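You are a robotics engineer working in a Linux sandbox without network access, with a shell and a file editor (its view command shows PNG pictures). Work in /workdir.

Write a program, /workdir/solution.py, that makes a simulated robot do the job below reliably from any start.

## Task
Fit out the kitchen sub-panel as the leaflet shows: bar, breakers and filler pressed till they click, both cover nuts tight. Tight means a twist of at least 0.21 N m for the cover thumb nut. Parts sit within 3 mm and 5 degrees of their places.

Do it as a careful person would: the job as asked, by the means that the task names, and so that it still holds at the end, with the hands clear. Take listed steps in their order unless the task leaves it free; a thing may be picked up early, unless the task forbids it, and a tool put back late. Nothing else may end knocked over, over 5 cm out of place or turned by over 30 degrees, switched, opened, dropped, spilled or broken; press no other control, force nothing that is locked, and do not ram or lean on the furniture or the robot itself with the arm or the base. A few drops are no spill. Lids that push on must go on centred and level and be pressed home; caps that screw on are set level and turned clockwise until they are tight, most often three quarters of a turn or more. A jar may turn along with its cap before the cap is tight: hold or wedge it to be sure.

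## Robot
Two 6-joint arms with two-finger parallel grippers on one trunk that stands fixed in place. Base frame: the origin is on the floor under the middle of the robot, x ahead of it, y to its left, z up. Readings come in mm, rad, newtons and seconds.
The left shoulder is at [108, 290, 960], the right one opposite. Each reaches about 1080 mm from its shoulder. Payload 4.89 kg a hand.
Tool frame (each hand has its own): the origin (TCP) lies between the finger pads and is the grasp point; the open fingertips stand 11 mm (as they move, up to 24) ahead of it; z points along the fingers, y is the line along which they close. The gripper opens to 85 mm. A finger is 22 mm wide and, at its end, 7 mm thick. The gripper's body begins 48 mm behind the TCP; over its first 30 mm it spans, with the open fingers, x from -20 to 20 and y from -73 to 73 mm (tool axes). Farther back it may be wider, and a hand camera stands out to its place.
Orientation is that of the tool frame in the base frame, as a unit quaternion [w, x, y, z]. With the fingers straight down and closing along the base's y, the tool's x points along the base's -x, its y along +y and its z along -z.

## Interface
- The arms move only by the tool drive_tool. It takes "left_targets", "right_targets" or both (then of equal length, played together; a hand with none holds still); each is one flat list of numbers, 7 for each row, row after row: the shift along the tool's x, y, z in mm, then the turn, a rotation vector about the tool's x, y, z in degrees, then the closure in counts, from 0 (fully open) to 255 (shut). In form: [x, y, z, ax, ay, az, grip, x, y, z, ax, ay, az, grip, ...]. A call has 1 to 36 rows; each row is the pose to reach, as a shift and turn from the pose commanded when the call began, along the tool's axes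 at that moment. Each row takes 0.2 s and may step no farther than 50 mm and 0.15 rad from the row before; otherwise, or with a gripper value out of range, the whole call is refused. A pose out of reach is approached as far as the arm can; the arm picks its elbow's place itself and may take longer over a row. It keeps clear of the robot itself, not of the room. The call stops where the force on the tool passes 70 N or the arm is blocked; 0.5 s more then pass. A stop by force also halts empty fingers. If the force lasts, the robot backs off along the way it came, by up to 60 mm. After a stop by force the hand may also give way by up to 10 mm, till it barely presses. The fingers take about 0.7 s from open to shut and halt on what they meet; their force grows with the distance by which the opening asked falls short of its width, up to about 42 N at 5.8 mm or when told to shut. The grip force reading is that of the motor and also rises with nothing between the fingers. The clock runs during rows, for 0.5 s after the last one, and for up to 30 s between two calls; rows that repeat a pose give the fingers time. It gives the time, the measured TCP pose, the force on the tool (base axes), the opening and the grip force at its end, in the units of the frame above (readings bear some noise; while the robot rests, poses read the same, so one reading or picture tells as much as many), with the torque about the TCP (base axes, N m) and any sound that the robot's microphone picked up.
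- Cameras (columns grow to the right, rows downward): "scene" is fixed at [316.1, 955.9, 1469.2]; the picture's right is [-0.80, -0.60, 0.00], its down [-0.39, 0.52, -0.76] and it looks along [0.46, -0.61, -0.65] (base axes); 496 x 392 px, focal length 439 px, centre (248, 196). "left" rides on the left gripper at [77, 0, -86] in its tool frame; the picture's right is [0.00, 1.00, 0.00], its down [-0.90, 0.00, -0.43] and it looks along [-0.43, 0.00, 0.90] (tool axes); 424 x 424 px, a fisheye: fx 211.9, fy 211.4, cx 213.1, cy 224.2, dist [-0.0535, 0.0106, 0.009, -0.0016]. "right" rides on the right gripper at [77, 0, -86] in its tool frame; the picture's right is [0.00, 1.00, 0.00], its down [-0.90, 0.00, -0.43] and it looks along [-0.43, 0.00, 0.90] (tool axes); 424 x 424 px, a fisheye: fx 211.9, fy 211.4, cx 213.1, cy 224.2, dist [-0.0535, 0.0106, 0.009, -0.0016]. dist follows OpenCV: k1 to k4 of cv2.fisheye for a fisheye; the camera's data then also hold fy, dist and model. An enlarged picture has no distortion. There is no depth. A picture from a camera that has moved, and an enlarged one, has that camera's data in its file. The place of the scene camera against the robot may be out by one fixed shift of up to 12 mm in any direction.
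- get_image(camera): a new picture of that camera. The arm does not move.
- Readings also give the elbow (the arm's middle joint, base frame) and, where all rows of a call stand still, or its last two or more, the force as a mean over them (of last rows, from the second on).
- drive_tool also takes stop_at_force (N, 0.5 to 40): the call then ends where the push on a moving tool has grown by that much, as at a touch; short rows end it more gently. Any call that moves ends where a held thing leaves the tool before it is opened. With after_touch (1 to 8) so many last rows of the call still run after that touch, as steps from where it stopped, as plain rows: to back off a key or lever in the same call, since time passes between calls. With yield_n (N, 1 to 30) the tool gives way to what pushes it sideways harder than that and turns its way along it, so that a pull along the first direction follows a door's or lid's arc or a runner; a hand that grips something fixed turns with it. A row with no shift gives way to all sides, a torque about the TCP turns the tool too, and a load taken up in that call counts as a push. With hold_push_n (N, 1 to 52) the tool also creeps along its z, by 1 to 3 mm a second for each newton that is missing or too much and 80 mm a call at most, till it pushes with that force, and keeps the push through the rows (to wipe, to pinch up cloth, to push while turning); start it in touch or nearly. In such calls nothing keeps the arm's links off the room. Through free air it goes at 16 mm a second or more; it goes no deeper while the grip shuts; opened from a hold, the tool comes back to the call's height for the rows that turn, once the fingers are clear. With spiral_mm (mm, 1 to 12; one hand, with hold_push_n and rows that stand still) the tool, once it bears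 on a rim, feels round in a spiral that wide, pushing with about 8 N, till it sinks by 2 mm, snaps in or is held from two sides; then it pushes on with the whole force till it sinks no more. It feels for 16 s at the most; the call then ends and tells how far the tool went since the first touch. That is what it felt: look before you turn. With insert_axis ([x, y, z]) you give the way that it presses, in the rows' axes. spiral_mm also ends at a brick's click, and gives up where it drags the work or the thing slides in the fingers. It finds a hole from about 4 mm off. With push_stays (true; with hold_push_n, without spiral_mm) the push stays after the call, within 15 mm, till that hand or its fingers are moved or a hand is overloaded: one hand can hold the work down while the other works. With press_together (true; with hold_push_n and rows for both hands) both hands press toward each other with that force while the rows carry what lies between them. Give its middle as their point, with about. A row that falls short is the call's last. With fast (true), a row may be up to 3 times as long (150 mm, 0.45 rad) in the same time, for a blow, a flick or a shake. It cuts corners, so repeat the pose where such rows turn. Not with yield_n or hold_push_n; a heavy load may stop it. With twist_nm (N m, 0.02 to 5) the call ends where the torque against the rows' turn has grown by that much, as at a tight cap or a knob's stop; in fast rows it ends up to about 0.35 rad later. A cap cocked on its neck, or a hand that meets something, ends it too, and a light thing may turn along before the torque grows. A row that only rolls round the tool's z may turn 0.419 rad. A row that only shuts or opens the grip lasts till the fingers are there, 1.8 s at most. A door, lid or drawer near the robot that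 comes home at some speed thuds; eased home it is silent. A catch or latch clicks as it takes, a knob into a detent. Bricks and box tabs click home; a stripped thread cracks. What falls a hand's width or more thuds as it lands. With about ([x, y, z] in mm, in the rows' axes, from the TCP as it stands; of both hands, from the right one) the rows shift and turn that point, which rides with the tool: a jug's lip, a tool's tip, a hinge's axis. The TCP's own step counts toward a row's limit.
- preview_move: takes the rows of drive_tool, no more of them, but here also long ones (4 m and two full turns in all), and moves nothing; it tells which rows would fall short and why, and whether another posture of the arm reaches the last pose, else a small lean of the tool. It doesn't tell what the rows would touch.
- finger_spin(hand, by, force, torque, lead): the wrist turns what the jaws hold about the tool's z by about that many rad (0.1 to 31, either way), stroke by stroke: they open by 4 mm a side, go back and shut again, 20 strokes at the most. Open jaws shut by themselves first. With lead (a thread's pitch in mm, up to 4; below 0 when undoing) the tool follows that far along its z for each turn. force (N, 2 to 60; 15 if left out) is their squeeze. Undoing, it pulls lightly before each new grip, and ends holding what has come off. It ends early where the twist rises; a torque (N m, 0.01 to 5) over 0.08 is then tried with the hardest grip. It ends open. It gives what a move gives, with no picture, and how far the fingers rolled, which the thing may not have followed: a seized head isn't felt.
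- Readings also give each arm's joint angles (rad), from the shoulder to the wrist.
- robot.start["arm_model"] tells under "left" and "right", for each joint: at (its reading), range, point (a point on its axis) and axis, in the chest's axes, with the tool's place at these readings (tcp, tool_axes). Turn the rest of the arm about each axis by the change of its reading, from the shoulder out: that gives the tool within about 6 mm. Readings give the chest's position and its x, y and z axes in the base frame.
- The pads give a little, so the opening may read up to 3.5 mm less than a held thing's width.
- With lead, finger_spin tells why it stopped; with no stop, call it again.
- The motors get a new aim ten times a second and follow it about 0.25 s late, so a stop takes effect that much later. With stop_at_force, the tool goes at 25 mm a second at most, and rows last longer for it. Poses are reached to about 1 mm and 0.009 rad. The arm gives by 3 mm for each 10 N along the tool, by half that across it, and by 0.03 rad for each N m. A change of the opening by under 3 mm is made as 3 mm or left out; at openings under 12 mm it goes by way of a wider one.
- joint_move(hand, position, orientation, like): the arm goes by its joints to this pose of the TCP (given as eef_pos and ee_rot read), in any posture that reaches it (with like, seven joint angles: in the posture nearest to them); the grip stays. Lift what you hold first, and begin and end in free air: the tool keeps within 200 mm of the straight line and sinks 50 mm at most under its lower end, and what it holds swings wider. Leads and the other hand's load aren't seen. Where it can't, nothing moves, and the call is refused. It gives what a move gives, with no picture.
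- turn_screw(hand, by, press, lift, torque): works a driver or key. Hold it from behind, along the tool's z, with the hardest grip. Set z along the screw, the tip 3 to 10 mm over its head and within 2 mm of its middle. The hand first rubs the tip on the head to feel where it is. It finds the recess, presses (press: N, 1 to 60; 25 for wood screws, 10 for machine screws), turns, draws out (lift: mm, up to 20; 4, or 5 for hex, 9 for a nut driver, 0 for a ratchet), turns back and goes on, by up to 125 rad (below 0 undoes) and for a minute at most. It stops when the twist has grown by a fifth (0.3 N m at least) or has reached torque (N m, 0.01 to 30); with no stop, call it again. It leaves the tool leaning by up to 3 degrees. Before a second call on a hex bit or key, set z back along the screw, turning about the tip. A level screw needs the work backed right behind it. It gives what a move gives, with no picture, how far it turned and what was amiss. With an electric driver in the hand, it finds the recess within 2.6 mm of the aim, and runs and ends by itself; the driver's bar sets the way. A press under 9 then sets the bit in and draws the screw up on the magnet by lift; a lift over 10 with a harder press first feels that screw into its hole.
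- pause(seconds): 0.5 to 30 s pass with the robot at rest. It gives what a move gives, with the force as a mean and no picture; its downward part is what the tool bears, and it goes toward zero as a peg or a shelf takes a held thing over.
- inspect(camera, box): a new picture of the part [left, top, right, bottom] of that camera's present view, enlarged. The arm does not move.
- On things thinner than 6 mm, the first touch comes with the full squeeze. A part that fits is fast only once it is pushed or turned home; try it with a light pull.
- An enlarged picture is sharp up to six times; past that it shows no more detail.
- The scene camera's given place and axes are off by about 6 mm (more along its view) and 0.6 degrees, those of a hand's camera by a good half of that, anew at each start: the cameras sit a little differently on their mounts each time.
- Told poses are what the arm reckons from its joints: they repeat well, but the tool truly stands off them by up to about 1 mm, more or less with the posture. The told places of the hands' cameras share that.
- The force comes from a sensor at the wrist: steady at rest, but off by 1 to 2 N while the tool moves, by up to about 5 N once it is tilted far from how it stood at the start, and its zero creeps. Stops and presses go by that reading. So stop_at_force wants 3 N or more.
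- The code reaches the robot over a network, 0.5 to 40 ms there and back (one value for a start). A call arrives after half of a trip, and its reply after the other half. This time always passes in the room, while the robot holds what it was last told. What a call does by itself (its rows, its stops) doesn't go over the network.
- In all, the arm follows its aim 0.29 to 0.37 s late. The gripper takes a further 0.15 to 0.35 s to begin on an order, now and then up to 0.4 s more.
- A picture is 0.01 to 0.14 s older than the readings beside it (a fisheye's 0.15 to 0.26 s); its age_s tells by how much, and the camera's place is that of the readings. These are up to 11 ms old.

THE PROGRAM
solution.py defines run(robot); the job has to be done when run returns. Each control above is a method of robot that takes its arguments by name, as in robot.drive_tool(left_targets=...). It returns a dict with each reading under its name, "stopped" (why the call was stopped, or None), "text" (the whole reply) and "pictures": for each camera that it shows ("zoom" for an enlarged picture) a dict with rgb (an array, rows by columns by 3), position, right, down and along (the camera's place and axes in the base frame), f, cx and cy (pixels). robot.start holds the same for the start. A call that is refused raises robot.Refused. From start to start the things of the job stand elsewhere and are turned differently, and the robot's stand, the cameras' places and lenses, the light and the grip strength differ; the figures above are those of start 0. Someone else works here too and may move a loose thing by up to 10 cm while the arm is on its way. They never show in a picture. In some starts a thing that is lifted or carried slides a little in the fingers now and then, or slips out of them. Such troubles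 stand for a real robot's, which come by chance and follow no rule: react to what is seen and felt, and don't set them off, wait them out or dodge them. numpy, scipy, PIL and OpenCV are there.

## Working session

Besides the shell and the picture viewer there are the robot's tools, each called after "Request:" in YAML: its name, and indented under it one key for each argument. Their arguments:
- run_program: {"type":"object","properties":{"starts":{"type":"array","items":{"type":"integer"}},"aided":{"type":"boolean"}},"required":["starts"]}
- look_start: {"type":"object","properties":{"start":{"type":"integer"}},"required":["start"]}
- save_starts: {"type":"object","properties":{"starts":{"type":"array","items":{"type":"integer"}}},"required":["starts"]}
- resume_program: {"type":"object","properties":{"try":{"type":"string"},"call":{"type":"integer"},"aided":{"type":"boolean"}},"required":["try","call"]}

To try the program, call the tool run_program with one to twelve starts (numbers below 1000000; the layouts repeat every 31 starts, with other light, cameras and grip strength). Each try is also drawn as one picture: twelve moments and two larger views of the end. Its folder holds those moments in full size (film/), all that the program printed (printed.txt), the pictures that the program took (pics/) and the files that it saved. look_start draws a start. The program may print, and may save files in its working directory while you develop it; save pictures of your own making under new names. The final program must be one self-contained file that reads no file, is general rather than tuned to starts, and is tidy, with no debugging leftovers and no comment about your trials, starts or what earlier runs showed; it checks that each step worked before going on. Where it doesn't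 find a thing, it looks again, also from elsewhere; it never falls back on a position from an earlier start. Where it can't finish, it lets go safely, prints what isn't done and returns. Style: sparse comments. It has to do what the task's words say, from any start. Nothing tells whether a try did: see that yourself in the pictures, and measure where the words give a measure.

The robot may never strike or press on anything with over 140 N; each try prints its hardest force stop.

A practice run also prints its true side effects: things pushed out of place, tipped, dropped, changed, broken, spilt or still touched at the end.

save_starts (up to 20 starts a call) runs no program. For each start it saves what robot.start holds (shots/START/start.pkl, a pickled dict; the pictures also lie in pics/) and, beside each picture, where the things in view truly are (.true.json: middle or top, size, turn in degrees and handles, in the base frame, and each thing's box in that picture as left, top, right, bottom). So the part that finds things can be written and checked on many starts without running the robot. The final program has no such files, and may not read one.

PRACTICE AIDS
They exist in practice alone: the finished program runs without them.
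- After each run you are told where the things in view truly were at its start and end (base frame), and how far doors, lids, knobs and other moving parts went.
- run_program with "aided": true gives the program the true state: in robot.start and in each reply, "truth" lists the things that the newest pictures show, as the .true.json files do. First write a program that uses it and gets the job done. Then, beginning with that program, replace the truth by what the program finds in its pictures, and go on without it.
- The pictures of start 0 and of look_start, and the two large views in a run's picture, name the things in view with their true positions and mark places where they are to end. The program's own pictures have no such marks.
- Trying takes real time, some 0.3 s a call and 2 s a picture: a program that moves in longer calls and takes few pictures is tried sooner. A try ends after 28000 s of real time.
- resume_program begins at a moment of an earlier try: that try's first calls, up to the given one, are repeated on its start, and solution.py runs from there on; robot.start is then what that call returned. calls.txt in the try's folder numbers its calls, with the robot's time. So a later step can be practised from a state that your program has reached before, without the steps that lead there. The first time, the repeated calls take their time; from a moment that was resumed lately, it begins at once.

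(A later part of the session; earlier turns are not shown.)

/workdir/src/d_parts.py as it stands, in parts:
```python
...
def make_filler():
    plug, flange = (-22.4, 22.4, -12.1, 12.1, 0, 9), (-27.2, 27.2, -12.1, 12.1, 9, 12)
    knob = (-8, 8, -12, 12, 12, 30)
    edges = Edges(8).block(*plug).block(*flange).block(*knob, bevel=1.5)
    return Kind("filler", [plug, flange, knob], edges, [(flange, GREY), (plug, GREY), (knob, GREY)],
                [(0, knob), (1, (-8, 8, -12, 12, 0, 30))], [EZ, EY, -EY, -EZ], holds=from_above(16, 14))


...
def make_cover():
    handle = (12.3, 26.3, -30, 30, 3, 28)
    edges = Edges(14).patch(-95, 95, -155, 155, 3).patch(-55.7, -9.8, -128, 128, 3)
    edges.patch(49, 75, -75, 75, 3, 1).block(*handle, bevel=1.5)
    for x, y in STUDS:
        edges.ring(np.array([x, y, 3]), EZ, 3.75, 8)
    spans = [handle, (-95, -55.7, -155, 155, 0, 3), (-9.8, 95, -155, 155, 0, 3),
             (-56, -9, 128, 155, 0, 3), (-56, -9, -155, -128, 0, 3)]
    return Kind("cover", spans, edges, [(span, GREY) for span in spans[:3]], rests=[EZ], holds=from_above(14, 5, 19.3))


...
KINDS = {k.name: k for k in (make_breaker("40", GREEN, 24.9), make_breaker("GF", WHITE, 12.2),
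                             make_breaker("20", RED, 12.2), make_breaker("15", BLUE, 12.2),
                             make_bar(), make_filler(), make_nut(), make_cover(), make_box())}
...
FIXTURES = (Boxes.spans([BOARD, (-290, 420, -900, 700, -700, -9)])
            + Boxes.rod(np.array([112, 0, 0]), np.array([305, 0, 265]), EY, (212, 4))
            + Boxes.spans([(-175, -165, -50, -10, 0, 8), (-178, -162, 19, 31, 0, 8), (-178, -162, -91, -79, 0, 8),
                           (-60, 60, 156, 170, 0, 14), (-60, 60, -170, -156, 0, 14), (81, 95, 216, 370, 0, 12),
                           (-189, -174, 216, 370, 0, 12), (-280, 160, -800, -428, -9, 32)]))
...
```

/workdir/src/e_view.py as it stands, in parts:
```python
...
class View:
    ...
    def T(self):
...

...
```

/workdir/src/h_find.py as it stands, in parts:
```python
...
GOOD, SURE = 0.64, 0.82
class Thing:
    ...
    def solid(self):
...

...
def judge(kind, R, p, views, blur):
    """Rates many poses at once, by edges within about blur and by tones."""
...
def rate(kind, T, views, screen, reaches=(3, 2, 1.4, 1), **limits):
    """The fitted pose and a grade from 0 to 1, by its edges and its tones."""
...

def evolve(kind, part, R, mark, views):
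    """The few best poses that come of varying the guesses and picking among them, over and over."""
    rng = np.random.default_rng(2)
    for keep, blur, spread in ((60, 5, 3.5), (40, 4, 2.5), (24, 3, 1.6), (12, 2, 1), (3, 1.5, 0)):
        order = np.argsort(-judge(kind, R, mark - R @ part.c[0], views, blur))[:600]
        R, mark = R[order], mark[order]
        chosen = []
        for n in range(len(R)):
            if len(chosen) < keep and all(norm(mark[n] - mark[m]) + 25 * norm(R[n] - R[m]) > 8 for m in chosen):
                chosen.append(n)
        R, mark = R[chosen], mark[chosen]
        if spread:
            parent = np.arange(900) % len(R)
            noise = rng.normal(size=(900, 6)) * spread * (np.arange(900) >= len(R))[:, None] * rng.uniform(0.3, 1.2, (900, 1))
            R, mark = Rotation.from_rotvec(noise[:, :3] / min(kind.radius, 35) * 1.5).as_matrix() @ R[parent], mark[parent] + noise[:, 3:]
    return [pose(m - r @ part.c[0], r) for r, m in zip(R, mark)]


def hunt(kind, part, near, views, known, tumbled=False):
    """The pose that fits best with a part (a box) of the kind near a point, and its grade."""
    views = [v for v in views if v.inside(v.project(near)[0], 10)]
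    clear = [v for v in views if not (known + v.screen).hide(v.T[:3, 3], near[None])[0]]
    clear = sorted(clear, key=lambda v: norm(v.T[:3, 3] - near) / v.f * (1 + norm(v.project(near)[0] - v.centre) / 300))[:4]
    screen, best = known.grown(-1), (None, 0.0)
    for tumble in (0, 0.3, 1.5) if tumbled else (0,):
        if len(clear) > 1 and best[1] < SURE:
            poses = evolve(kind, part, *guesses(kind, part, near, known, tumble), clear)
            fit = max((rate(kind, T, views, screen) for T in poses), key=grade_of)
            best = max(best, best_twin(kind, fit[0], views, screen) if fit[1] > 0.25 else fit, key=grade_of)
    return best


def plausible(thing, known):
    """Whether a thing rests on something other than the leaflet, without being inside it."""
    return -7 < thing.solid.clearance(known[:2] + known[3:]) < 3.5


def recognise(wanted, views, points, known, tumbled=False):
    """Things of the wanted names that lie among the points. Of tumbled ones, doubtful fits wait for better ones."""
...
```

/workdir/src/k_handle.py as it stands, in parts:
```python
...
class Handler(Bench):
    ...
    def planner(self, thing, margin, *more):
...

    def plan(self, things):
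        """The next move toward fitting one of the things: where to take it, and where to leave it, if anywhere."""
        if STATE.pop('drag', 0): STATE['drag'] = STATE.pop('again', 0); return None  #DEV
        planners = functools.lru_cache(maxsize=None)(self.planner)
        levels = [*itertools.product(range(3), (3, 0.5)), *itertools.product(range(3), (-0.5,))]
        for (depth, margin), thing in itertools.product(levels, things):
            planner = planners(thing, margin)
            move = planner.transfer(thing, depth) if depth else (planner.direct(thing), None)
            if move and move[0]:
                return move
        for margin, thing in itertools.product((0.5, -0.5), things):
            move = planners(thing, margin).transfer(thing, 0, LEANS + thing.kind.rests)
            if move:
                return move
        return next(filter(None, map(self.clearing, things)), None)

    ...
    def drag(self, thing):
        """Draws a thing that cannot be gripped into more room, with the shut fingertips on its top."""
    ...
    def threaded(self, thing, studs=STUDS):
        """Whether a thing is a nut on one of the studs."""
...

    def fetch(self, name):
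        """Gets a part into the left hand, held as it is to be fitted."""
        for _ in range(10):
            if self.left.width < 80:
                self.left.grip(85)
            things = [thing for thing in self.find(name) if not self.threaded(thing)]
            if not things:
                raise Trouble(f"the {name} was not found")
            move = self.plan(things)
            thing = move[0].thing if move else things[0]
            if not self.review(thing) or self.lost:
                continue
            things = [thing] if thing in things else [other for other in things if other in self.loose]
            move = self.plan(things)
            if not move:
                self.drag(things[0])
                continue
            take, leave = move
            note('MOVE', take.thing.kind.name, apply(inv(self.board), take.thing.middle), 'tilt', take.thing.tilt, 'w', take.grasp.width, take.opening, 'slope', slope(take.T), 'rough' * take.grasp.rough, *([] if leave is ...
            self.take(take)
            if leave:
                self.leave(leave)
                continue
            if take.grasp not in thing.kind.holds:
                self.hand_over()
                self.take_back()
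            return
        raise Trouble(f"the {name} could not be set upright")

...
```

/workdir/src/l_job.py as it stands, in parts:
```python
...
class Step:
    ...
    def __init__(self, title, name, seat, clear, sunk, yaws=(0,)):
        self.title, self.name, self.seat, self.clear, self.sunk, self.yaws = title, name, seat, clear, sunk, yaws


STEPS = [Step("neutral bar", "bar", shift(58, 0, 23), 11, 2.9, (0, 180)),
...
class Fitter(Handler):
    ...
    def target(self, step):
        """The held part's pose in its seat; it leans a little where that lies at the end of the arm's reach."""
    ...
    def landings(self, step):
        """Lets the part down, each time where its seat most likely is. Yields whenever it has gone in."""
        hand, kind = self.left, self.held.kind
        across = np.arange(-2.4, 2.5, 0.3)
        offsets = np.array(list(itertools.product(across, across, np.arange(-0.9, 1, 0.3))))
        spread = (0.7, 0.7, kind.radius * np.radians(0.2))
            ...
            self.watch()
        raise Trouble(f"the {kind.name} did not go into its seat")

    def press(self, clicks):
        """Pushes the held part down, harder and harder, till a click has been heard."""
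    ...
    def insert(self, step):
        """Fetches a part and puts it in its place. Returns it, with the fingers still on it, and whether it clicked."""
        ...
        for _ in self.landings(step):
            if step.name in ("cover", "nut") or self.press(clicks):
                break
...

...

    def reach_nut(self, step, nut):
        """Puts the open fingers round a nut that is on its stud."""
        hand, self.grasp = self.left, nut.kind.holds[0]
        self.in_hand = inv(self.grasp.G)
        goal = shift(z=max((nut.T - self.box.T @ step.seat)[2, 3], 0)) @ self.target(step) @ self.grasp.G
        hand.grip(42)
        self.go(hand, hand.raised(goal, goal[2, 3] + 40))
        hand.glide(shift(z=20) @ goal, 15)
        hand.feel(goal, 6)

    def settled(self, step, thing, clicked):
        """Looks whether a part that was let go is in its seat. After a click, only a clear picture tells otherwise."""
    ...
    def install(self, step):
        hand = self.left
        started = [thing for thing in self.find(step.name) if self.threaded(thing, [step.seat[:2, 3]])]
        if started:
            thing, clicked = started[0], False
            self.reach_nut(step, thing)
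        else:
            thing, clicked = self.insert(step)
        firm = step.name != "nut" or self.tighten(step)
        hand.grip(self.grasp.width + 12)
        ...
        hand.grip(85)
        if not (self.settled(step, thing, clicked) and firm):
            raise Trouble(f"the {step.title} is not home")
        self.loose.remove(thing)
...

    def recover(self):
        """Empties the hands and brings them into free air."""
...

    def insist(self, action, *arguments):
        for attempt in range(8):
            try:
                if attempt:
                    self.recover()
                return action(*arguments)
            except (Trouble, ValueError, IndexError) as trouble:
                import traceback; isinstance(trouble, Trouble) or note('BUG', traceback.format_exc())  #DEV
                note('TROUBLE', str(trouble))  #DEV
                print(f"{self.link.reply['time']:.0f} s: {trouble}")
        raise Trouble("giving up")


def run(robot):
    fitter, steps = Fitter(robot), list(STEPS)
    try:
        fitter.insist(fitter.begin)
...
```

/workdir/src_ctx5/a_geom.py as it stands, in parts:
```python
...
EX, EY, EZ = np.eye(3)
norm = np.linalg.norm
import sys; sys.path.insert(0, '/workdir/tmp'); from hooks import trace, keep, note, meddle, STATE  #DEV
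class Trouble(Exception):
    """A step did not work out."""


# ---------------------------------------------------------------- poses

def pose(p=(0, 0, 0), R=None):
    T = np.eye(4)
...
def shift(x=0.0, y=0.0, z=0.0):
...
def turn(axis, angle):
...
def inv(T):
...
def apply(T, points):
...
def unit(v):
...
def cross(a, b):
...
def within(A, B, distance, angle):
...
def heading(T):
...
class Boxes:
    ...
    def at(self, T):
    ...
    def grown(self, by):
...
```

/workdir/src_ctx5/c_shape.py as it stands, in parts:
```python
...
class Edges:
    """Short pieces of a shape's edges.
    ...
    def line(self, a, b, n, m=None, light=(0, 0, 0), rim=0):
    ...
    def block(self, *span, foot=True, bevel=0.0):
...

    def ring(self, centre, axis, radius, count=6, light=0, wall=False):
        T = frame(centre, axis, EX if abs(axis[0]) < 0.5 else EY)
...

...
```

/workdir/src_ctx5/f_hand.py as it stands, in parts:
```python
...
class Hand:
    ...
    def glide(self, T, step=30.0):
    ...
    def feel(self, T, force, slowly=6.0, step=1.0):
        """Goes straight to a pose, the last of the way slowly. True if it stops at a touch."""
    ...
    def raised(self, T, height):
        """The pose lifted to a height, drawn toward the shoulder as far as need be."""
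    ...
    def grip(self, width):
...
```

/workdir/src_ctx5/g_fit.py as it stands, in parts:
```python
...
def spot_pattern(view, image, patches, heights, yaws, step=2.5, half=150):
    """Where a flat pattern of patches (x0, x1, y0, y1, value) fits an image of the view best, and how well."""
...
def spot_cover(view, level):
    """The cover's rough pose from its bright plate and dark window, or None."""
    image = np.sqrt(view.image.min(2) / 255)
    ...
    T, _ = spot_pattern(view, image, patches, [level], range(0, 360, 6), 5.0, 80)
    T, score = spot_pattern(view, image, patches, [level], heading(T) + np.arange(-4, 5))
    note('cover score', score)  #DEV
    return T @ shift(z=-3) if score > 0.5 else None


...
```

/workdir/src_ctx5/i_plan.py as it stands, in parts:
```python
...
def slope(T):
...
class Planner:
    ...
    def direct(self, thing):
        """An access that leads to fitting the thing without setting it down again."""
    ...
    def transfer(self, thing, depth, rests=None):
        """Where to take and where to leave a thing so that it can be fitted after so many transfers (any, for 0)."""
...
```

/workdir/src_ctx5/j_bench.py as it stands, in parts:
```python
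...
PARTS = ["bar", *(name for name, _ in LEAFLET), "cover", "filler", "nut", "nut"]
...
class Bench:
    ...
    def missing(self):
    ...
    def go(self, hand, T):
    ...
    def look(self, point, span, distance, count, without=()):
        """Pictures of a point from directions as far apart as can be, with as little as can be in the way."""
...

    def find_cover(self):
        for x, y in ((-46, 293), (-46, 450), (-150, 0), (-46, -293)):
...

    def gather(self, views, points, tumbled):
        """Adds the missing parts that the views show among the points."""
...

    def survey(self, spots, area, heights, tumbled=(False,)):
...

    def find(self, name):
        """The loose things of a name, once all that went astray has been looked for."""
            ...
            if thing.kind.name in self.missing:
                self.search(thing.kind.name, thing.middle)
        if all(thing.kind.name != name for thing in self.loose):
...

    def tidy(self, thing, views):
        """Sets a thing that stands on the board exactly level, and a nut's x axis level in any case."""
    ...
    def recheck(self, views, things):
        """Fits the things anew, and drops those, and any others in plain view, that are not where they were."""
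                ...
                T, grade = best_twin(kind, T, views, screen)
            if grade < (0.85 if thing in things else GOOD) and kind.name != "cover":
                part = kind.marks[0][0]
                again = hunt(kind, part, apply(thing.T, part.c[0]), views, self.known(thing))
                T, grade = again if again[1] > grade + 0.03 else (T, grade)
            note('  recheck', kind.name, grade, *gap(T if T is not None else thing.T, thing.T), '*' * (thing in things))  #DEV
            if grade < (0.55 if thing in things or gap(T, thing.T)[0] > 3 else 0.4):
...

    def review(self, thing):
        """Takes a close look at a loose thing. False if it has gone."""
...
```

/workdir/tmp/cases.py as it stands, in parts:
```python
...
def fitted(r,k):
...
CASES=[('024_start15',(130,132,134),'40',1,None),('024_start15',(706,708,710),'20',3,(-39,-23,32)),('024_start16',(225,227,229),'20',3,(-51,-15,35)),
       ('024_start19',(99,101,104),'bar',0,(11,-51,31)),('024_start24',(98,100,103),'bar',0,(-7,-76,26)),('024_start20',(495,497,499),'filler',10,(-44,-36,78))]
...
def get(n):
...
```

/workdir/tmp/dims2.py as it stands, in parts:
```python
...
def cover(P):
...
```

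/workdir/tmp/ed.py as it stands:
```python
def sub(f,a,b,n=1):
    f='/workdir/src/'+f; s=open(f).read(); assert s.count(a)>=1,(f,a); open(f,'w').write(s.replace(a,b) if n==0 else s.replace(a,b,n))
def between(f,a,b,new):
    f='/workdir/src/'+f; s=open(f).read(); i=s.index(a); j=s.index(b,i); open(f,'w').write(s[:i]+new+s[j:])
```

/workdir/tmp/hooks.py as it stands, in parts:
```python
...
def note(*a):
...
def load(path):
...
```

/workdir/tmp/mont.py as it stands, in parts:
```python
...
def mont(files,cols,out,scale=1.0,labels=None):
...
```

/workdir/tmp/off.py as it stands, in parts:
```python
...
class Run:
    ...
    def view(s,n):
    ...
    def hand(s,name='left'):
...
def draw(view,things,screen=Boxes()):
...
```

View /workdir/tmp/m.png

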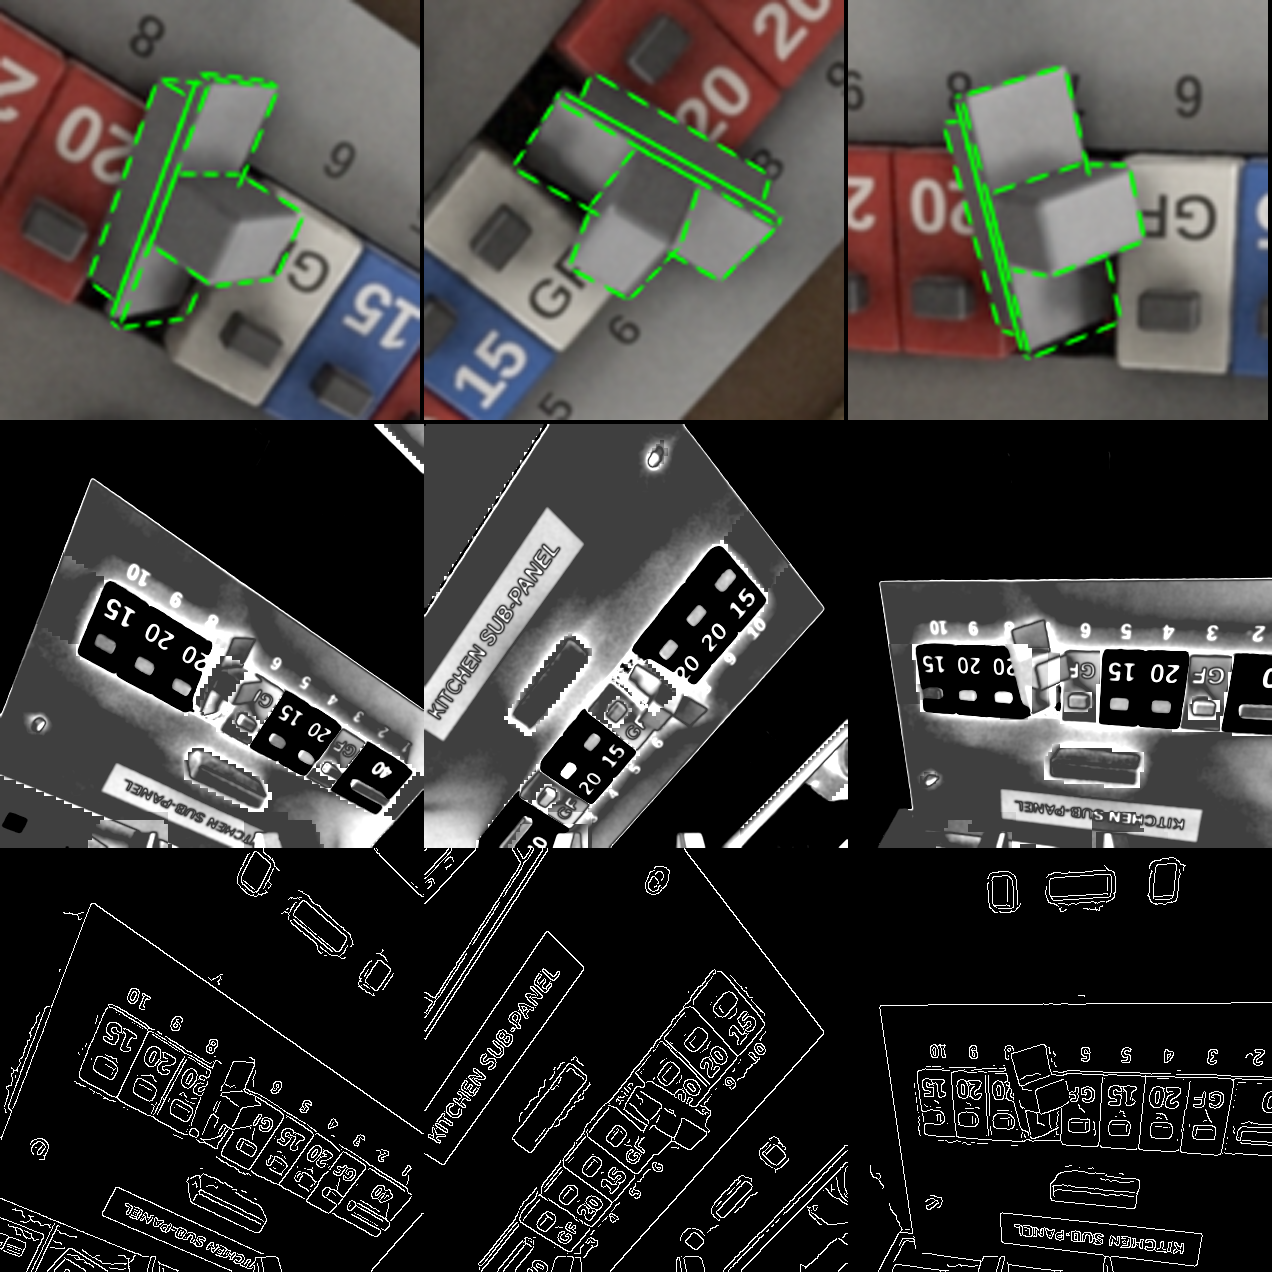

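```bash
cd /workdir/tmp; python3 - <<'E'
from ed import *
sub('c_shape.py','''    def ring(self''','''    def prism(self, outline, half):
        """An outline of (x, z) that runs clockwise, drawn out along y."""
        corners = np.insert(np.asarray(outline, float), 1, 0, 1)
        normals = unit(np.cross(np.diff(corners, axis=0), EY))
        for a, b, n, before in zip(corners, corners[1:], normals, [EX * np.sign(corners[0, 0]), *normals]):
            self.line(a - half * EY, a + half * EY, n, before)
            for side in (EY, -EY):
                self.line(a + half * side, b + half * side, n, side)
        return self.line(corners[-1] - half * EY, corners[-1] + half * EY, normals[-1], EX * np.sign(corners[-1, 0]))

    def ring(self''')
sub('d_parts.py','''    edges = Edges(8).block(*plug).block(*flange).block(*knob, bevel=1.5)
''','''    right = [(8, 12), (27.2, 12), (27.2, 9), (22.4, 9), (22.4, 0)]
    edges = Edges(8).prism(right + [(-x, z) for x, z in right[::-1]], 12.1).block(*knob, foot=False, bevel=1.5)
''')
sub('d_parts.py','''(-56, -9, -155, -128, 0, 3)]''','''(-56, -9, -155, -128, 0, 3), (49, 75, -75, 75, 0, 3.1)]''')
E
python3 t9.py; python3 cases.py 5; cat t4.py | head -40; ls
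```

```text
0.3 1800 0.85 [-43. -38.  77.] 48 -1.5823557736288678 [1.42484317]
0.3 10000 0.86 [-43. -38.  77.] 48 -1.9118410347988226 [1.41155302]
1.5 1800 0.64 [-41. -38.  81.] 46 -1.706772881661984 [1.236305]
1.5 10000 0.85 [-43. -38.  77.] 48 -1.8312065958793884 [1.41151133]
('024_start20', (495, 497, 499), 'filler', 10, (-44, -36, 78)) [855. 327. 831.]
  hunt [837. 302. 828.] filler 0.85 -1.85
  tumbled True [(array([-43., -38.,  77.]), 48)] 1.3s
from off import *
import hooks,glob
hooks.STATE['echo']=True
for name in sys.argv[1:]:
    r=Run(name)
    class R: start=pickle.load(open(f'/workdir/shots/{r.start%31}/start.pkl','rb'))
    b=Fitter(R); b.board=r.box; b.box=Thing(KINDS['box'],r.box)
    moves=[l for l in r.lines if l.startswith('MOVE')]
    out=[]
    for k,l in enumerate(moves):
        n=l.split()[1]
        if n not in ('40','GF','20','15'): continue
        f=[float(x) for x in re.findall(r'-?\d+\.?\d*',l.split('[')[1].split(']')[0])]
        V=[r.view(i) for i in r.before('^MOVE',2,k)]; K=KINDS[n]
        T,g=hunt(K,K.marks[1][0],apply(r.box,f),V,b.known())
        if T is None: continue
        a=rate(K,T,V,b.known().grown(-1))[1]; ta=STATE['tell']; c=rate(K,T@K.twins[0],V,b.known().grown(-1))[1]; tc=STATE['tell']
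        out.append('%s t%.0f %.2f/%.2f (%.2f/%.2f n%d s%.2f/%.2f)'%(n,Thing(K,T).tilt,a,c,ta[0],tc[0],ta[1],ta[2],tc[2]))
    print(name,'\n  '+'\n  '.join(out))
__pycache__
a.txt
b.txt
bar23.pkl
blocks.py
box12.pkl
build.py
cal0.pkl
calib.py
cases.py
data.py
dev.py
dev0.py
dims.py
dims2.py
ed.py
fit0.pkl
found31.pkl
found32.pkl
found35.pkl
found40.pkl
found48.pkl
found49.pkl
found52.pkl
found53.pkl
found54.pkl
found56.pkl
found60.pkl
found61.pkl
hooks.py
lay.py
m.png
m2.png
meddle.json
mem.log
mont.py
off.py
ortho.py
plan_view.py
reach.py
showv.py
side.py
sights.py
t1.py
t2.py
t3.py
t4.py
t5.py
t6.py
t7.py
t8.py
t9.py
t_box.py
t_find.py
t_plan.py
tr.sh
```

```bash
cd /workdir/tmp; cat > reg.py <<'E'
"""regression of the first survey: reg.py run..."""
from off import *
import time
hooks.STATE['echo']=False
hooks.note=lambda *a:None
import h_find; h_find.note=lambda *a:None
num=lambda l:[float(x) for x in re.findall(r'-?\d+\.?\d*',l[l.index('['):])]
for name in sys.argv[1:]:
    r=Run(name); i0=next(i for i,l in enumerate(r.lines) if l.startswith('STEP'))
    old=[(l.split()[1],np.array(num(l)[:3]),num(l)[3]) for l in r.lines[:i0] if l.startswith('found')]
    c=num([l for l in r.lines if l.startswith('cover [')][0]); cover=Thing(KINDS['cover'],pose(apply(r.box,c[:3]))@turn(EZ,c[3]))
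    V=[r.view(n) for n in r.before('^  hunt',18,0)]
    known=FIXTURES.at(r.box)+Thing(KINDS['box'],r.box).solid+cover.solid
    pts=apply(r.box,np.array(list(itertools.product(np.arange(-270,230,6),np.arange(-430,200,6),(4,12,20,28,52)))))
    t=time.time(); found=recognise([p for p in PARTS if p!='cover'],V,pts,known)
    new=[(f.kind.name,apply(inv(r.box),f.middle),f.tilt) for f in found]
    same=lambda a,b:a[0]==b[0] and norm(a[1]-b[1])<3 and abs(a[2]-b[2])<12
    f=lambda L,M:[(a[0],a[1].round().tolist(),round(a[2])) for a in L if not any(same(a,b) for b in M)]
    print(name,len(old),len(new),'%.0fs'%(time.time()-t),'only old',f(old,new),'only new',f(new,old),flush=True)
E
cd ../runs; (cd ../tmp; python3 reg.py $(cd ../runs; ls -d 023* | head -12) > a.txt 2>&1 &) ; cd ../tmp; cat > t10.py <<'E'
from off import *
ims=[]
for s,ns in ((26,(452,454)),(28,(370,372)),(29,(362,364))):
    r=Run(f'024_start{s}'); ims+=[draw(r.view(n),[]) for n in ns]
r=Run('024_start28'); ims+=[draw(r.view(n),[]) for n in sorted(r.raw) if n>372][:2]
mont(ims,4,'/workdir/tmp/m.png',.9)
E
python3 t10.py
```

```text
(no output)
```

View /workdir/tmp/m.png

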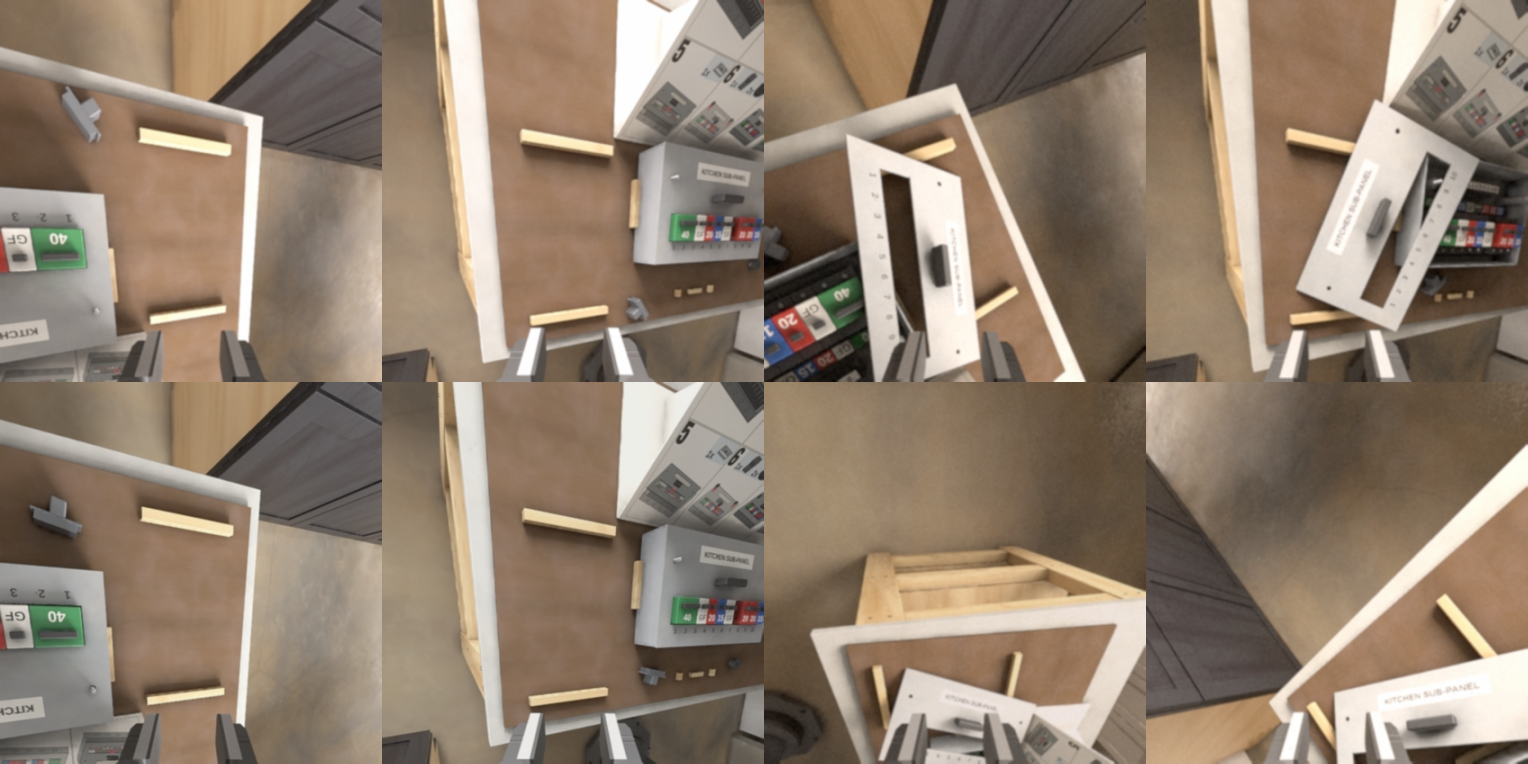

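```bash
cd /workdir/tmp; cat a.txt; python3 - <<'E'
from ed import *
between('h_find.py','def evolve(','def hunt(','''def evolve(kind, part, R, mark, views):
    """The few best poses that come of varying the guesses and picking among them, over and over."""
    rng, scale = np.random.default_rng(2), max(1, kind.radius / 80)
    lever = 23 * scale ** 2 if kind.radius > 35 else kind.radius / 1.5
    for keep, blur, spread in ((60, 5, 3.5), (40, 4, 2.5), (24, 3, 1.6), (12, 2, 1), (3, 1.5, 0)):
        order = np.argsort(-judge(kind, R, mark - R @ part.c[0], views, blur * scale))[:600]
        R, mark = R[order], mark[order]
        chosen = []
        for n in range(len(R)):
            if len(chosen) < keep and all(norm(mark[n] - mark[m]) + 25 * norm(R[n] - R[m]) > 8 for m in chosen):
                chosen.append(n)
        R, mark = R[chosen], mark[chosen]
        if spread:
            parent, varied = np.arange(900) % len(R), (np.arange(900) >= len(R))[:, None]
            noise = rng.normal(size=(900, 6)) * spread * scale * varied * rng.uniform(0.3, 1.2, (900, 1))
            R, mark = Rotation.from_rotvec(noise[:, :3] / lever).as_matrix() @ R[parent], mark[parent] + noise[:, 3:]
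    return [pose(m - r @ part.c[0], r) for r, m in zip(R, mark)]


''')
sub('h_find.py','''def plausible(''','''def hunt_cover(views, level, screen):
    """The cover's pose and its grade. It may lie level at about a height, or higher up and aslant."""
    kind, rng, best = KINDS["cover"], np.random.default_rng(1), (None, 0.0)
    handle = kind.solid[0]
    for view, height in itertools.product(views, (level, level + 45)):
        if best[1] > SURE:
            break
        rough = spot_cover(view, height)
        mark = apply(rough, handle.c[0])
        marks = mark + np.outer(rng.uniform(-40, 40, 3000), unit(view.T[:3, 3] - mark)) + rng.normal(size=(3000, 3)) * 8
        R = Rotation.from_rotvec(rng.normal(size=(3000, 3)) * (0.22, 0.22, 0.08)).as_matrix() @ rough[:3, :3]
        fits = [rate(kind, T, views, screen, (6, 5, 4, 3, 2, 1.5, 1, 1)) for T in [rough, *evolve(kind, handle, R, marks, views)]]
        note('  cover', *(float(g) for _, g in fits))  #DEV
        best = max(best, *fits, key=grade_of)
    return best


def plausible(''')
sub('g_fit.py','''dark window, or None."""''','''dark window."""''')
sub('g_fit.py','''    T, score = spot_pattern(view, image, patches, [level], heading(T) + np.arange(-4, 5))
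    note('cover score', score)  #DEV
    return T @ shift(z=-3) if score > 0.5 else None
''','''    return spot_pattern(view, image, patches, [level], heading(T) + np.arange(-4, 5))[0] @ shift(z=-3)
''')
E
cat > t10.py <<'E'
from cases import *
ims=[]
for s,ns in ((26,(452,454)),(28,(370,372)),(29,(362,364)),(28,(17,19)),(26,(17,19))):
    r=get(f'024_start{s}'); V=[r.view(n) for n in ns]
    t=time.time(); T,g=hunt_cover(V,r.box[2,3]+15,Thing(KINDS['box'],r.box).solid.grown(-1))
    print(s,round(g,2),apply(inv(r.box),T[:3,3]).round(1),round(heading(T)),round(Thing(KINDS['cover'],T).tilt,1),'%.1fs'%(time.time()-t))
    ims+=[draw(v,[(KINDS['cover'],T)]) for v in V]
mont(ims[:8],4,'/workdir/tmp/m.png',.9)
E
python3 t10.py; grep -h "^cover \[" ../runs/023*/trace.txt
```

```text
023_start1 12 12 46s only old [] only new []
  cover 0.29 0.34 0.36 0.34
  cover 0.30 0.43 0.40 0.42
  cover 0.16 0.35 0.33 0.31
  cover 0.14 0.30 0.25 0.29
26 0.43 [-10.1  53.9 108.9] 91 9.2 4.3s
  cover 0.24 0.83 0.83 0.83
28 0.83 [-25.7 215.9  45.7] 63 21.4 1.3s
  cover 0.30 0.41 0.34 0.34
  cover 0.31 0.35 0.40 0.38
  cover 0.17 0.21 0.29 0.26
  cover 0.21 0.23 0.22 0.23
29 0.41 [27.6 58.5 74.1] 88 31.9 3.9s
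  cover 0.81 0.81 0.82 0.82
  cover 0.31 0.82 0.82 0.81
  cover 0.81 0.81 0.81 0.81
  cover 0.38 0.81 0.81 0.82
28 0.82 [-46.8 292.9  12.8] 88 0.1 4.3s
  cover 0.87 0.87 0.87 0.87
26 0.87 [-47.1 292.6  11.9] 90 0.2 0.8s
cover [-46.51 292.72  12.72] 89.60 0.93
cover [-46.95 292.98  13.7 ] 89.18 0.81
cover [-47.07 292.94  12.63] 90.90 0.93
cover [-47.66 292.06  12.39] 89.82 0.83
cover [-47.52 292.48  13.06] 90.34 0.89
cover [-47.86 292.05  13.  ] 89.72 0.85
cover [-46.98 292.7   11.9 ] 90.00 0.88
cover [-47.2  292.59  13.61] 90.34 0.90
cover [-46.88 293.22  12.43] 90.07 0.91
cover [-46.97 293.38  12.01] 91.34 0.90
cover [-47.38 292.26  12.39] 88.84 0.85
cover [-46.91 292.76  12.28] 90.40 0.91
```

View /workdir/tmp/m.png

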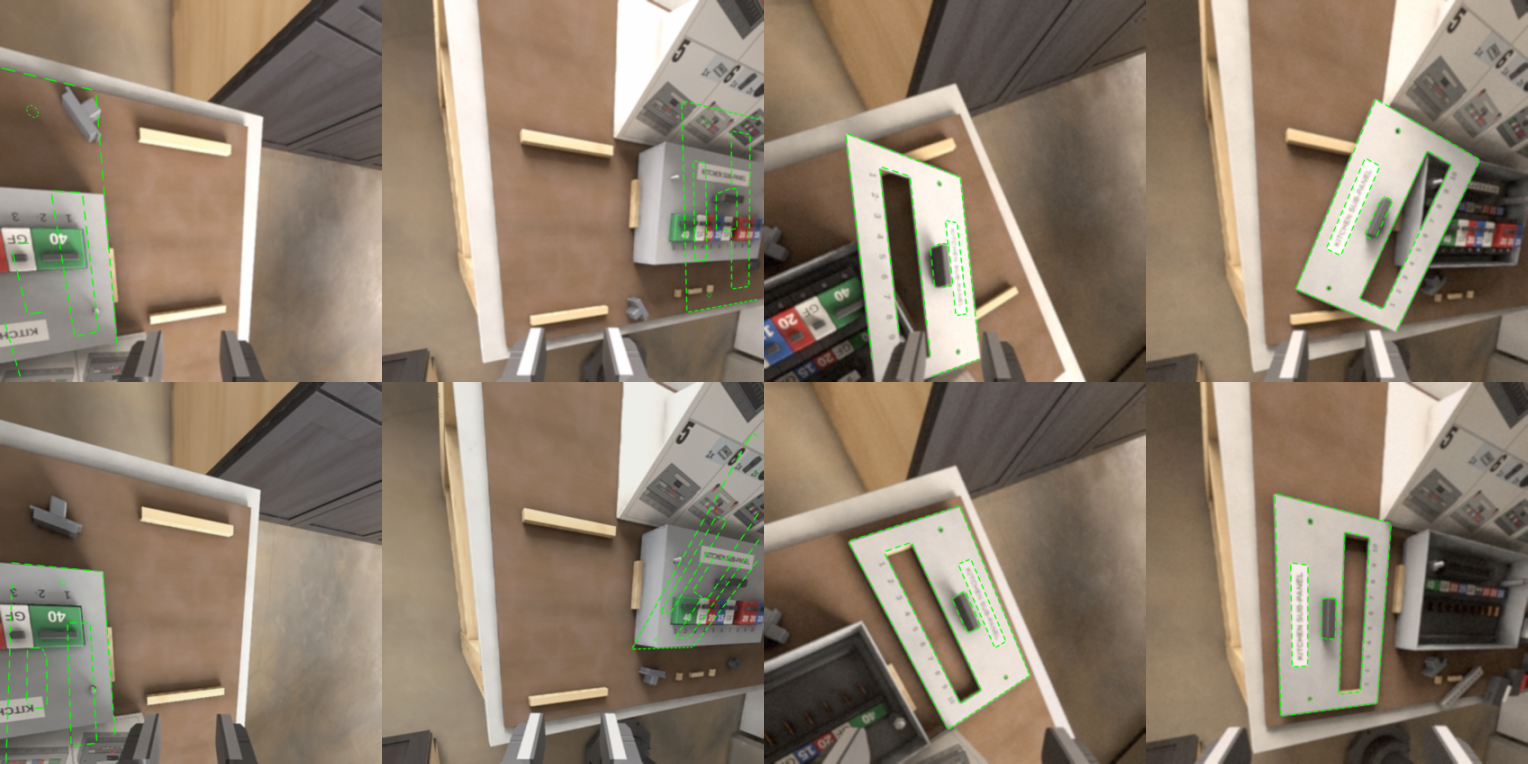

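```bash
cd /workdir/tmp; grep -h "^seated cover" ../runs/023*/trace.txt | cut -c1-60 | head -5; python3 - <<'E'
from ed import *
between('h_find.py','def hunt_cover(','def plausible(','''def hunt_cover(views, roughs, screen):
    """The cover's pose and its grade. It may lie higher, lower or more aslant than the rough poses have it."""
    kind, rng, best = KINDS["cover"], np.random.default_rng(1), (None, 0.0)
    handle = kind.solid[0]
    for rough in roughs:
        marks = apply(rough, handle.c[0]) + rng.normal(size=(3000, 3)) * (15, 15, 22)
        R = Rotation.from_rotvec(rng.normal(size=(3000, 3)) * (0.22, 0.22, 0.1)).as_matrix() @ rough[:3, :3]
        fits = [rate(kind, T, views, screen, (6, 5, 4, 3, 2, 1.5, 1, 1)) for T in [rough, *evolve(kind, handle, R, marks, views)]]
        note('  cover', *(float(g) for _, g in fits))  #DEV
        best = max(best, *fits, key=grade_of)
        if best[1] > SURE:
            break
    return best


''')
between('j_bench.py','    def find_cover(','    def gather(','''    def find_cover(self, last=None):
        places = [(-46, 293), (0, 140), (-20, 0), (-150, 150), (-46, -293)]
        if last:
            places.insert(0, apply(inv(self.board), last.middle)[:2])
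        for x, y in places:
            views = self.look(apply(self.board, (x, y, 30)), 460, 420, 2 + bool(last))
            roughs = [spot_cover(view, self.board[2, 3] + height) for height in (15, 60) for view in views]
            if last:
                roughs += [self.box.T @ shift(z=58), shift(z=self.board[2, 3] + 55 - last.T[2, 3]) @ last.T]
            T, grade = hunt_cover(views, roughs, self.box.solid.grown(-1))
            note('cover', apply(inv(self.board), T[:3, 3]), heading(T), grade)  #DEV
            if grade > 0.58:
                return self.loose.append(Thing(KINDS["cover"], T))

''')
between('j_bench.py','    def gather(','    def find(','''    def survey(self, spots, area, heights, tumbled):
        """Looks at spots of the board, and adds the missing parts that lie in an area."""
        views = [view for x, y in spots for view in self.look(apply(self.board, (x, y, 20)), 270, 320, 3)]
        points = np.array(list(itertools.product(np.arange(*area[:2], 6), np.arange(*area[2:], 6), heights)))
        points = apply(self.board, points)
        for phantom in self.phantoms:
            points = points[norm(points - phantom.middle, axis=1) > 35]
        self.recheck(views, [])
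        wanted = [name for name in self.missing if name != "cover"]
        for thing in recognise(wanted, views, points, self.known(), tumbled):
            self.loose.append(thing)
            self.tidy(thing, views)
            note('found', thing.kind.name, apply(inv(self.board), thing.middle), thing.tilt)  #DEV

    def search(self, name, last=None):
        """Looks for a missing part: round where it last was, where the parts are laid out, then all over the table."""
        if name == "cover":
            return self.find_cover(last)
        low, high = (4, 12, 20, 28, 52), (-3, 6, 15, 27, 39, 52, 66, 84)
        beside = [(-165, 110), (-165, -40), (-165, -190), (-165, -330), (-20, -290), (110, -290)]
        rounds = [(beside, (-270, 230, -430, 200), low, False),
                  ([(x, y) for x in (-190, -50, 90) for y in range(-400, 461, 170)], (-290, 260, -520, 460), high, True)]
        if last:
            x, y, _ = apply(inv(self.board), last.middle)
            around = [(max(x + dx, -200), y + dy) for dx in (-70, 70) for dy in (-80, 80)]
            rounds[:0] = [(spots, (x - r, x + r, y - r, y + r), high, True) for spots, r in (([(x, y)], 110), (around, 190))]
        count = self.missing.count(name)
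        for plan in rounds:
            self.survey(*plan)
            if self.missing.count(name) < count:
                return
        self.phantoms.clear()

''')
sub('j_bench.py','self.search(thing.kind.name, thing.middle)','self.search(thing.kind.name, thing)')
sub('j_bench.py','''                again = hunt(kind, part, apply(thing.T, part.c[0]), views, self.known(thing))
''','''                again = hunt(kind, part, apply(thing.T, part.c[0]), views, self.known(thing), thing in things)
''')
sub('j_bench.py','''            if grade < (0.85 if thing in things else GOOD) and kind.name != "cover":''','''            if grade < (SURE if thing in things else GOOD) and kind.name != "cover":''')
E
grep -n "recheck.*\*" ../runs/023*/trace.txt | awk '{print $3, $4}' | sort | awk '{n[$1]++; if($2<0.82)a[$1]++; if($2<0.85)b[$1]++; if($2<0.7)c[$1]++} END{for(k in n)print k,n[k],a[k],b[k],c[k]}'; cat a.txt
```

```text
seated cover 0.92 [ 0.28 -0.24  0.24] [-0.05  0.05 -0.3 ]
seated cover 0.83 [-0.18 -0.26  0.63] [-0.21  0.02  0.16]
seated cover 0.91 [0.47 0.26 0.28] [-0.03 -0.07 -0.33]
seated cover 0.85 [-0.58 -0.93  1.07] [-0.17 -0.04 -0.09]
seated cover 0.85 [ 0.37 -0.72  0.57] [-0.08 -0.04 -0.43]
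nut 68 12 17 1
filler 26 4 6 
cover 12  1 
GF 39 11 11 
bar 16 1 1 
15 29 2 4 
20 47 21 25 
40 16 1 1 
023_start1 12 12 46s only old [] only new []
023_start10 12 12 41s only old [] only new []
```

```bash
cd /workdir/tmp; python3 - <<'E'
from ed import *
sub('j_bench.py','''                T, grade = again if again[1] > grade + 0.03 else (T, grade)
''','''                if again[1] > grade + 0.03 and plausible(Thing(kind, again[0]), self.known(thing)):
                    T, grade = again
''')
sub('a_geom.py','''class Trouble(Exception):
    """A step did not work out."""
''','''class Trouble(Exception):
    """A step did not work out. cost tells how much of the patience for that step it uses up."""

    def __init__(self, what, cost=1):
        super().__init__(what)
        self.cost = cost
''')
sub('k_handle.py','''    def plan(self, things):
        """The next move toward fitting one of the things: where to take it, and where to leave it, if anywhere."""
''','''    def plan(self, things, name):
        """The next move with one of the things: where to take it, and where to leave it, unless it is fitted as name."""
''')
sub('k_handle.py','''            move = planner.transfer(thing, depth) if depth else (planner.direct(thing), None)
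''','''            move = planner.transfer(thing, depth) if depth else (thing.kind.name == name and planner.direct(thing), None)
''')
between('k_handle.py','    def fetch(','            take, leave = move','''    def in_the_way(self, thing):
        """Whether a thing has fallen into the box or onto it."""
        return np.all(np.abs(apply(inv(self.box.T), thing.middle)[:2]) < (100, 160)) and not self.threaded(thing)

    def fetch(self, name):
        """Gets a part into the left hand, held as it is to be fitted. What lies in the box is taken out first."""
        for _ in range(10):
            if self.left.width < 80:
                self.left.grip(85)
            things = [thing for thing in self.find(name) if not self.threaded(thing)]
            if not things:
                raise Trouble(f"the {name} was not found", 4)
            things = list(filter(self.in_the_way, self.loose)) or things
            move = self.plan(things, name)
            thing = move[0].thing if move else things[0]
            if not self.review(thing) or self.lost:
                continue
            things = [thing] if thing in things else [other for other in things if other in self.loose]
            move = self.plan(things, name)
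            if not move:
                self.drag(things[0])
                continue
''')
sub('l_job.py','''    def reach_nut(self, step, nut):
        """Puts the open fingers round a nut that is on its stud."""
        hand, self.grasp = self.left, nut.kind.holds[0]
        self.in_hand = inv(self.grasp.G)
        goal = shift(z=max((nut.T - self.box.T @ step.seat)[2, 3], 0)) @ self.target(step) @ self.grasp.G
        hand.grip(42)
        self.go(hand, hand.raised(goal, goal[2, 3] + 40))
        hand.glide(shift(z=20) @ goal, 15)
        hand.feel(goal, 6)
''','''    def entered(self, step, thing):
        """Whether a loose thing is already in the mouth of its seat."""
        if step.name == "nut":
            return self.threaded(thing, [step.seat[:2, 3]])
        seats = (self.box.T @ step.seat @ shift(z=1.5) @ turn(EZ, yaw) for yaw in step.yaws)
        return not thing.misses and any(within(thing.T, seat, 3.5, 3.5) for seat in seats)

    def resume(self, step, thing):
        """Puts the fingers round a part that has entered its seat, and presses it if it is one to click. True if it did."""
        hand, self.grasp = self.left, thing.kind.holds[0]
        self.in_hand = inv(self.grasp.G)
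        goal = shift(z=max((thing.T - self.box.T @ step.seat)[2, 3], 0)) @ self.target(step) @ self.grasp.G
        thing.misses += step.clicks or step.name == "cover"
        hand.grip(self.grasp.width + 15)
        self.go(hand, hand.raised(goal, goal[2, 3] + 60))
        hand.glide(shift(z=20) @ goal, 15)
        if hand.feel(goal, 6) or not step.clicks:
            return False
        hand.grip(0)
        return self.press(self.link.clicks)
''')
sub('l_job.py','''self.sunk, self.yaws = title, name, seat, clear, sunk, yaws
''','''self.sunk, self.yaws = title, name, seat, clear, sunk, yaws
        self.clicks = name not in ("cover", "nut")
''')
sub('l_job.py','''if step.name in ("cover", "nut") or self.press(clicks):''','''if not step.clicks or self.press(clicks):''')
sub('l_job.py','''        started = [thing for thing in self.find(step.name) if self.threaded(thing, [step.seat[:2, 3]])]
        if started:
            thing, clicked = started[0], False
            self.reach_nut(step, thing)
        else:
            thing, clicked = self.insert(step)
''','''        thing = next((thing for thing in self.find(step.name) if self.entered(step, thing)), None)
        thing, clicked = (thing, self.resume(step, thing)) if thing else self.insert(step)
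''')
sub('l_job.py','''        if not (self.settled(step, thing, clicked) and firm):
''','''        if not (self.settled(step, thing, clicked) and firm):
''')
between('l_job.py','    def insist(','def run(','''    def insist(self, action, *arguments):
        spent = 0
        while spent < 10:
            try:
                if spent:
                    self.recover()
                return action(*arguments)
            except (Trouble, ValueError, IndexError) as trouble:
                import traceback; isinstance(trouble, Trouble) or note('BUG', traceback.format_exc())  #DEV
                note('TROUBLE', str(trouble))  #DEV
                print(f"{self.link.reply['time']:.0f} s: {trouble}")
                spent += getattr(trouble, "cost", 1)
        raise Trouble("giving up")


''')
sub('l_job.py','''did not go into its seat")''','''did not go into its seat", 2)''')
E
cat > t11.py <<'E'
from cases import *
import h_find; h_find.note=lambda *a:None
def bench(r,k):
    class R: start=pickle.load(open(f'/workdir/shots/{r.start%31}/start.pkl','rb'))
    b=Fitter(R); b.board=r.box; b.box=Thing(KINDS['box'],r.box); b.fitted=fitted(r,k); return b
def show(b,move):
    if not move: return print('  none')
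    take,leave=move
    print('  MOVE',take.thing.kind.name,'w',take.grasp.width,take.opening,'slope',round(slope(take.T)),'rough'*take.grasp.rough,take.away.round(),*([] if leave is None else [apply(inv(b.board),leave.thing.middle).round(),round(leave.thing.tilt)]))
if __name__=='__main__':
  for c in CASES:
    r=get(c[0]); views=[r.view(n) for n in c[1]]; b=bench(r,c[3])
    pts=apply(r.box,np.array(list(itertools.product(np.arange(-100,100,6),np.arange(-160,160,6),(-3,6,15,27,39,52,66,84)))))
    f=recognise([c[2]],views,pts,b.known(),True); b.loose=f; print(c[0],c[2],round(f[0].tilt))
    t=time.time(); show(b,b.plan(f,c[2])); print('  %.1fs'%(time.time()-t))
  r=get('024_start28'); b=bench(r,9); V=[r.view(n) for n in (370,372)]
  T,g=hunt_cover(V,[spot_cover(V[0],r.box[2,3]+15)],b.box.solid.grown(-1)); b.loose=[Thing(KINDS['cover'],T)]
  t=time.time(); show(b,b.plan(b.loose,'cover')); print('  %.1fs'%(time.time()-t))
E
python3 t11.py; cat a.txt
```

```text
024_start15 40 18
  MOVE 40 w 44 58 slope 18  [ 0.  0. 70.]
  0.0s
024_start15 20 70
  MOVE 20 w 44.0 58 slope 25  [ 0.  0. 60.] [-100. -325.   34.] 0
  1.4s
024_start16 20 90
  none
  1.7s
024_start19 bar 81
  MOVE bar w 20.0 34 slope 13  [ 0.  0. 70.]
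  0.5s
024_start24 bar 89
  MOVE bar w 20.0 34 slope 8  [ 0.  0. 70.]
  0.0s
024_start20 filler 48
  MOVE filler w 16.0 30 slope 20  [ 0.  0. 30.] [-100. -325.   15.] 0
  1.2s
  MOVE cover w 14 28 slope 21  [ 8. 32. 84.]
  0.0s
023_start1 12 12 46s only old [] only new []
023_start10 12 12 41s only old [] only new []
023_start12 12 12 36s only old [] only new []
```

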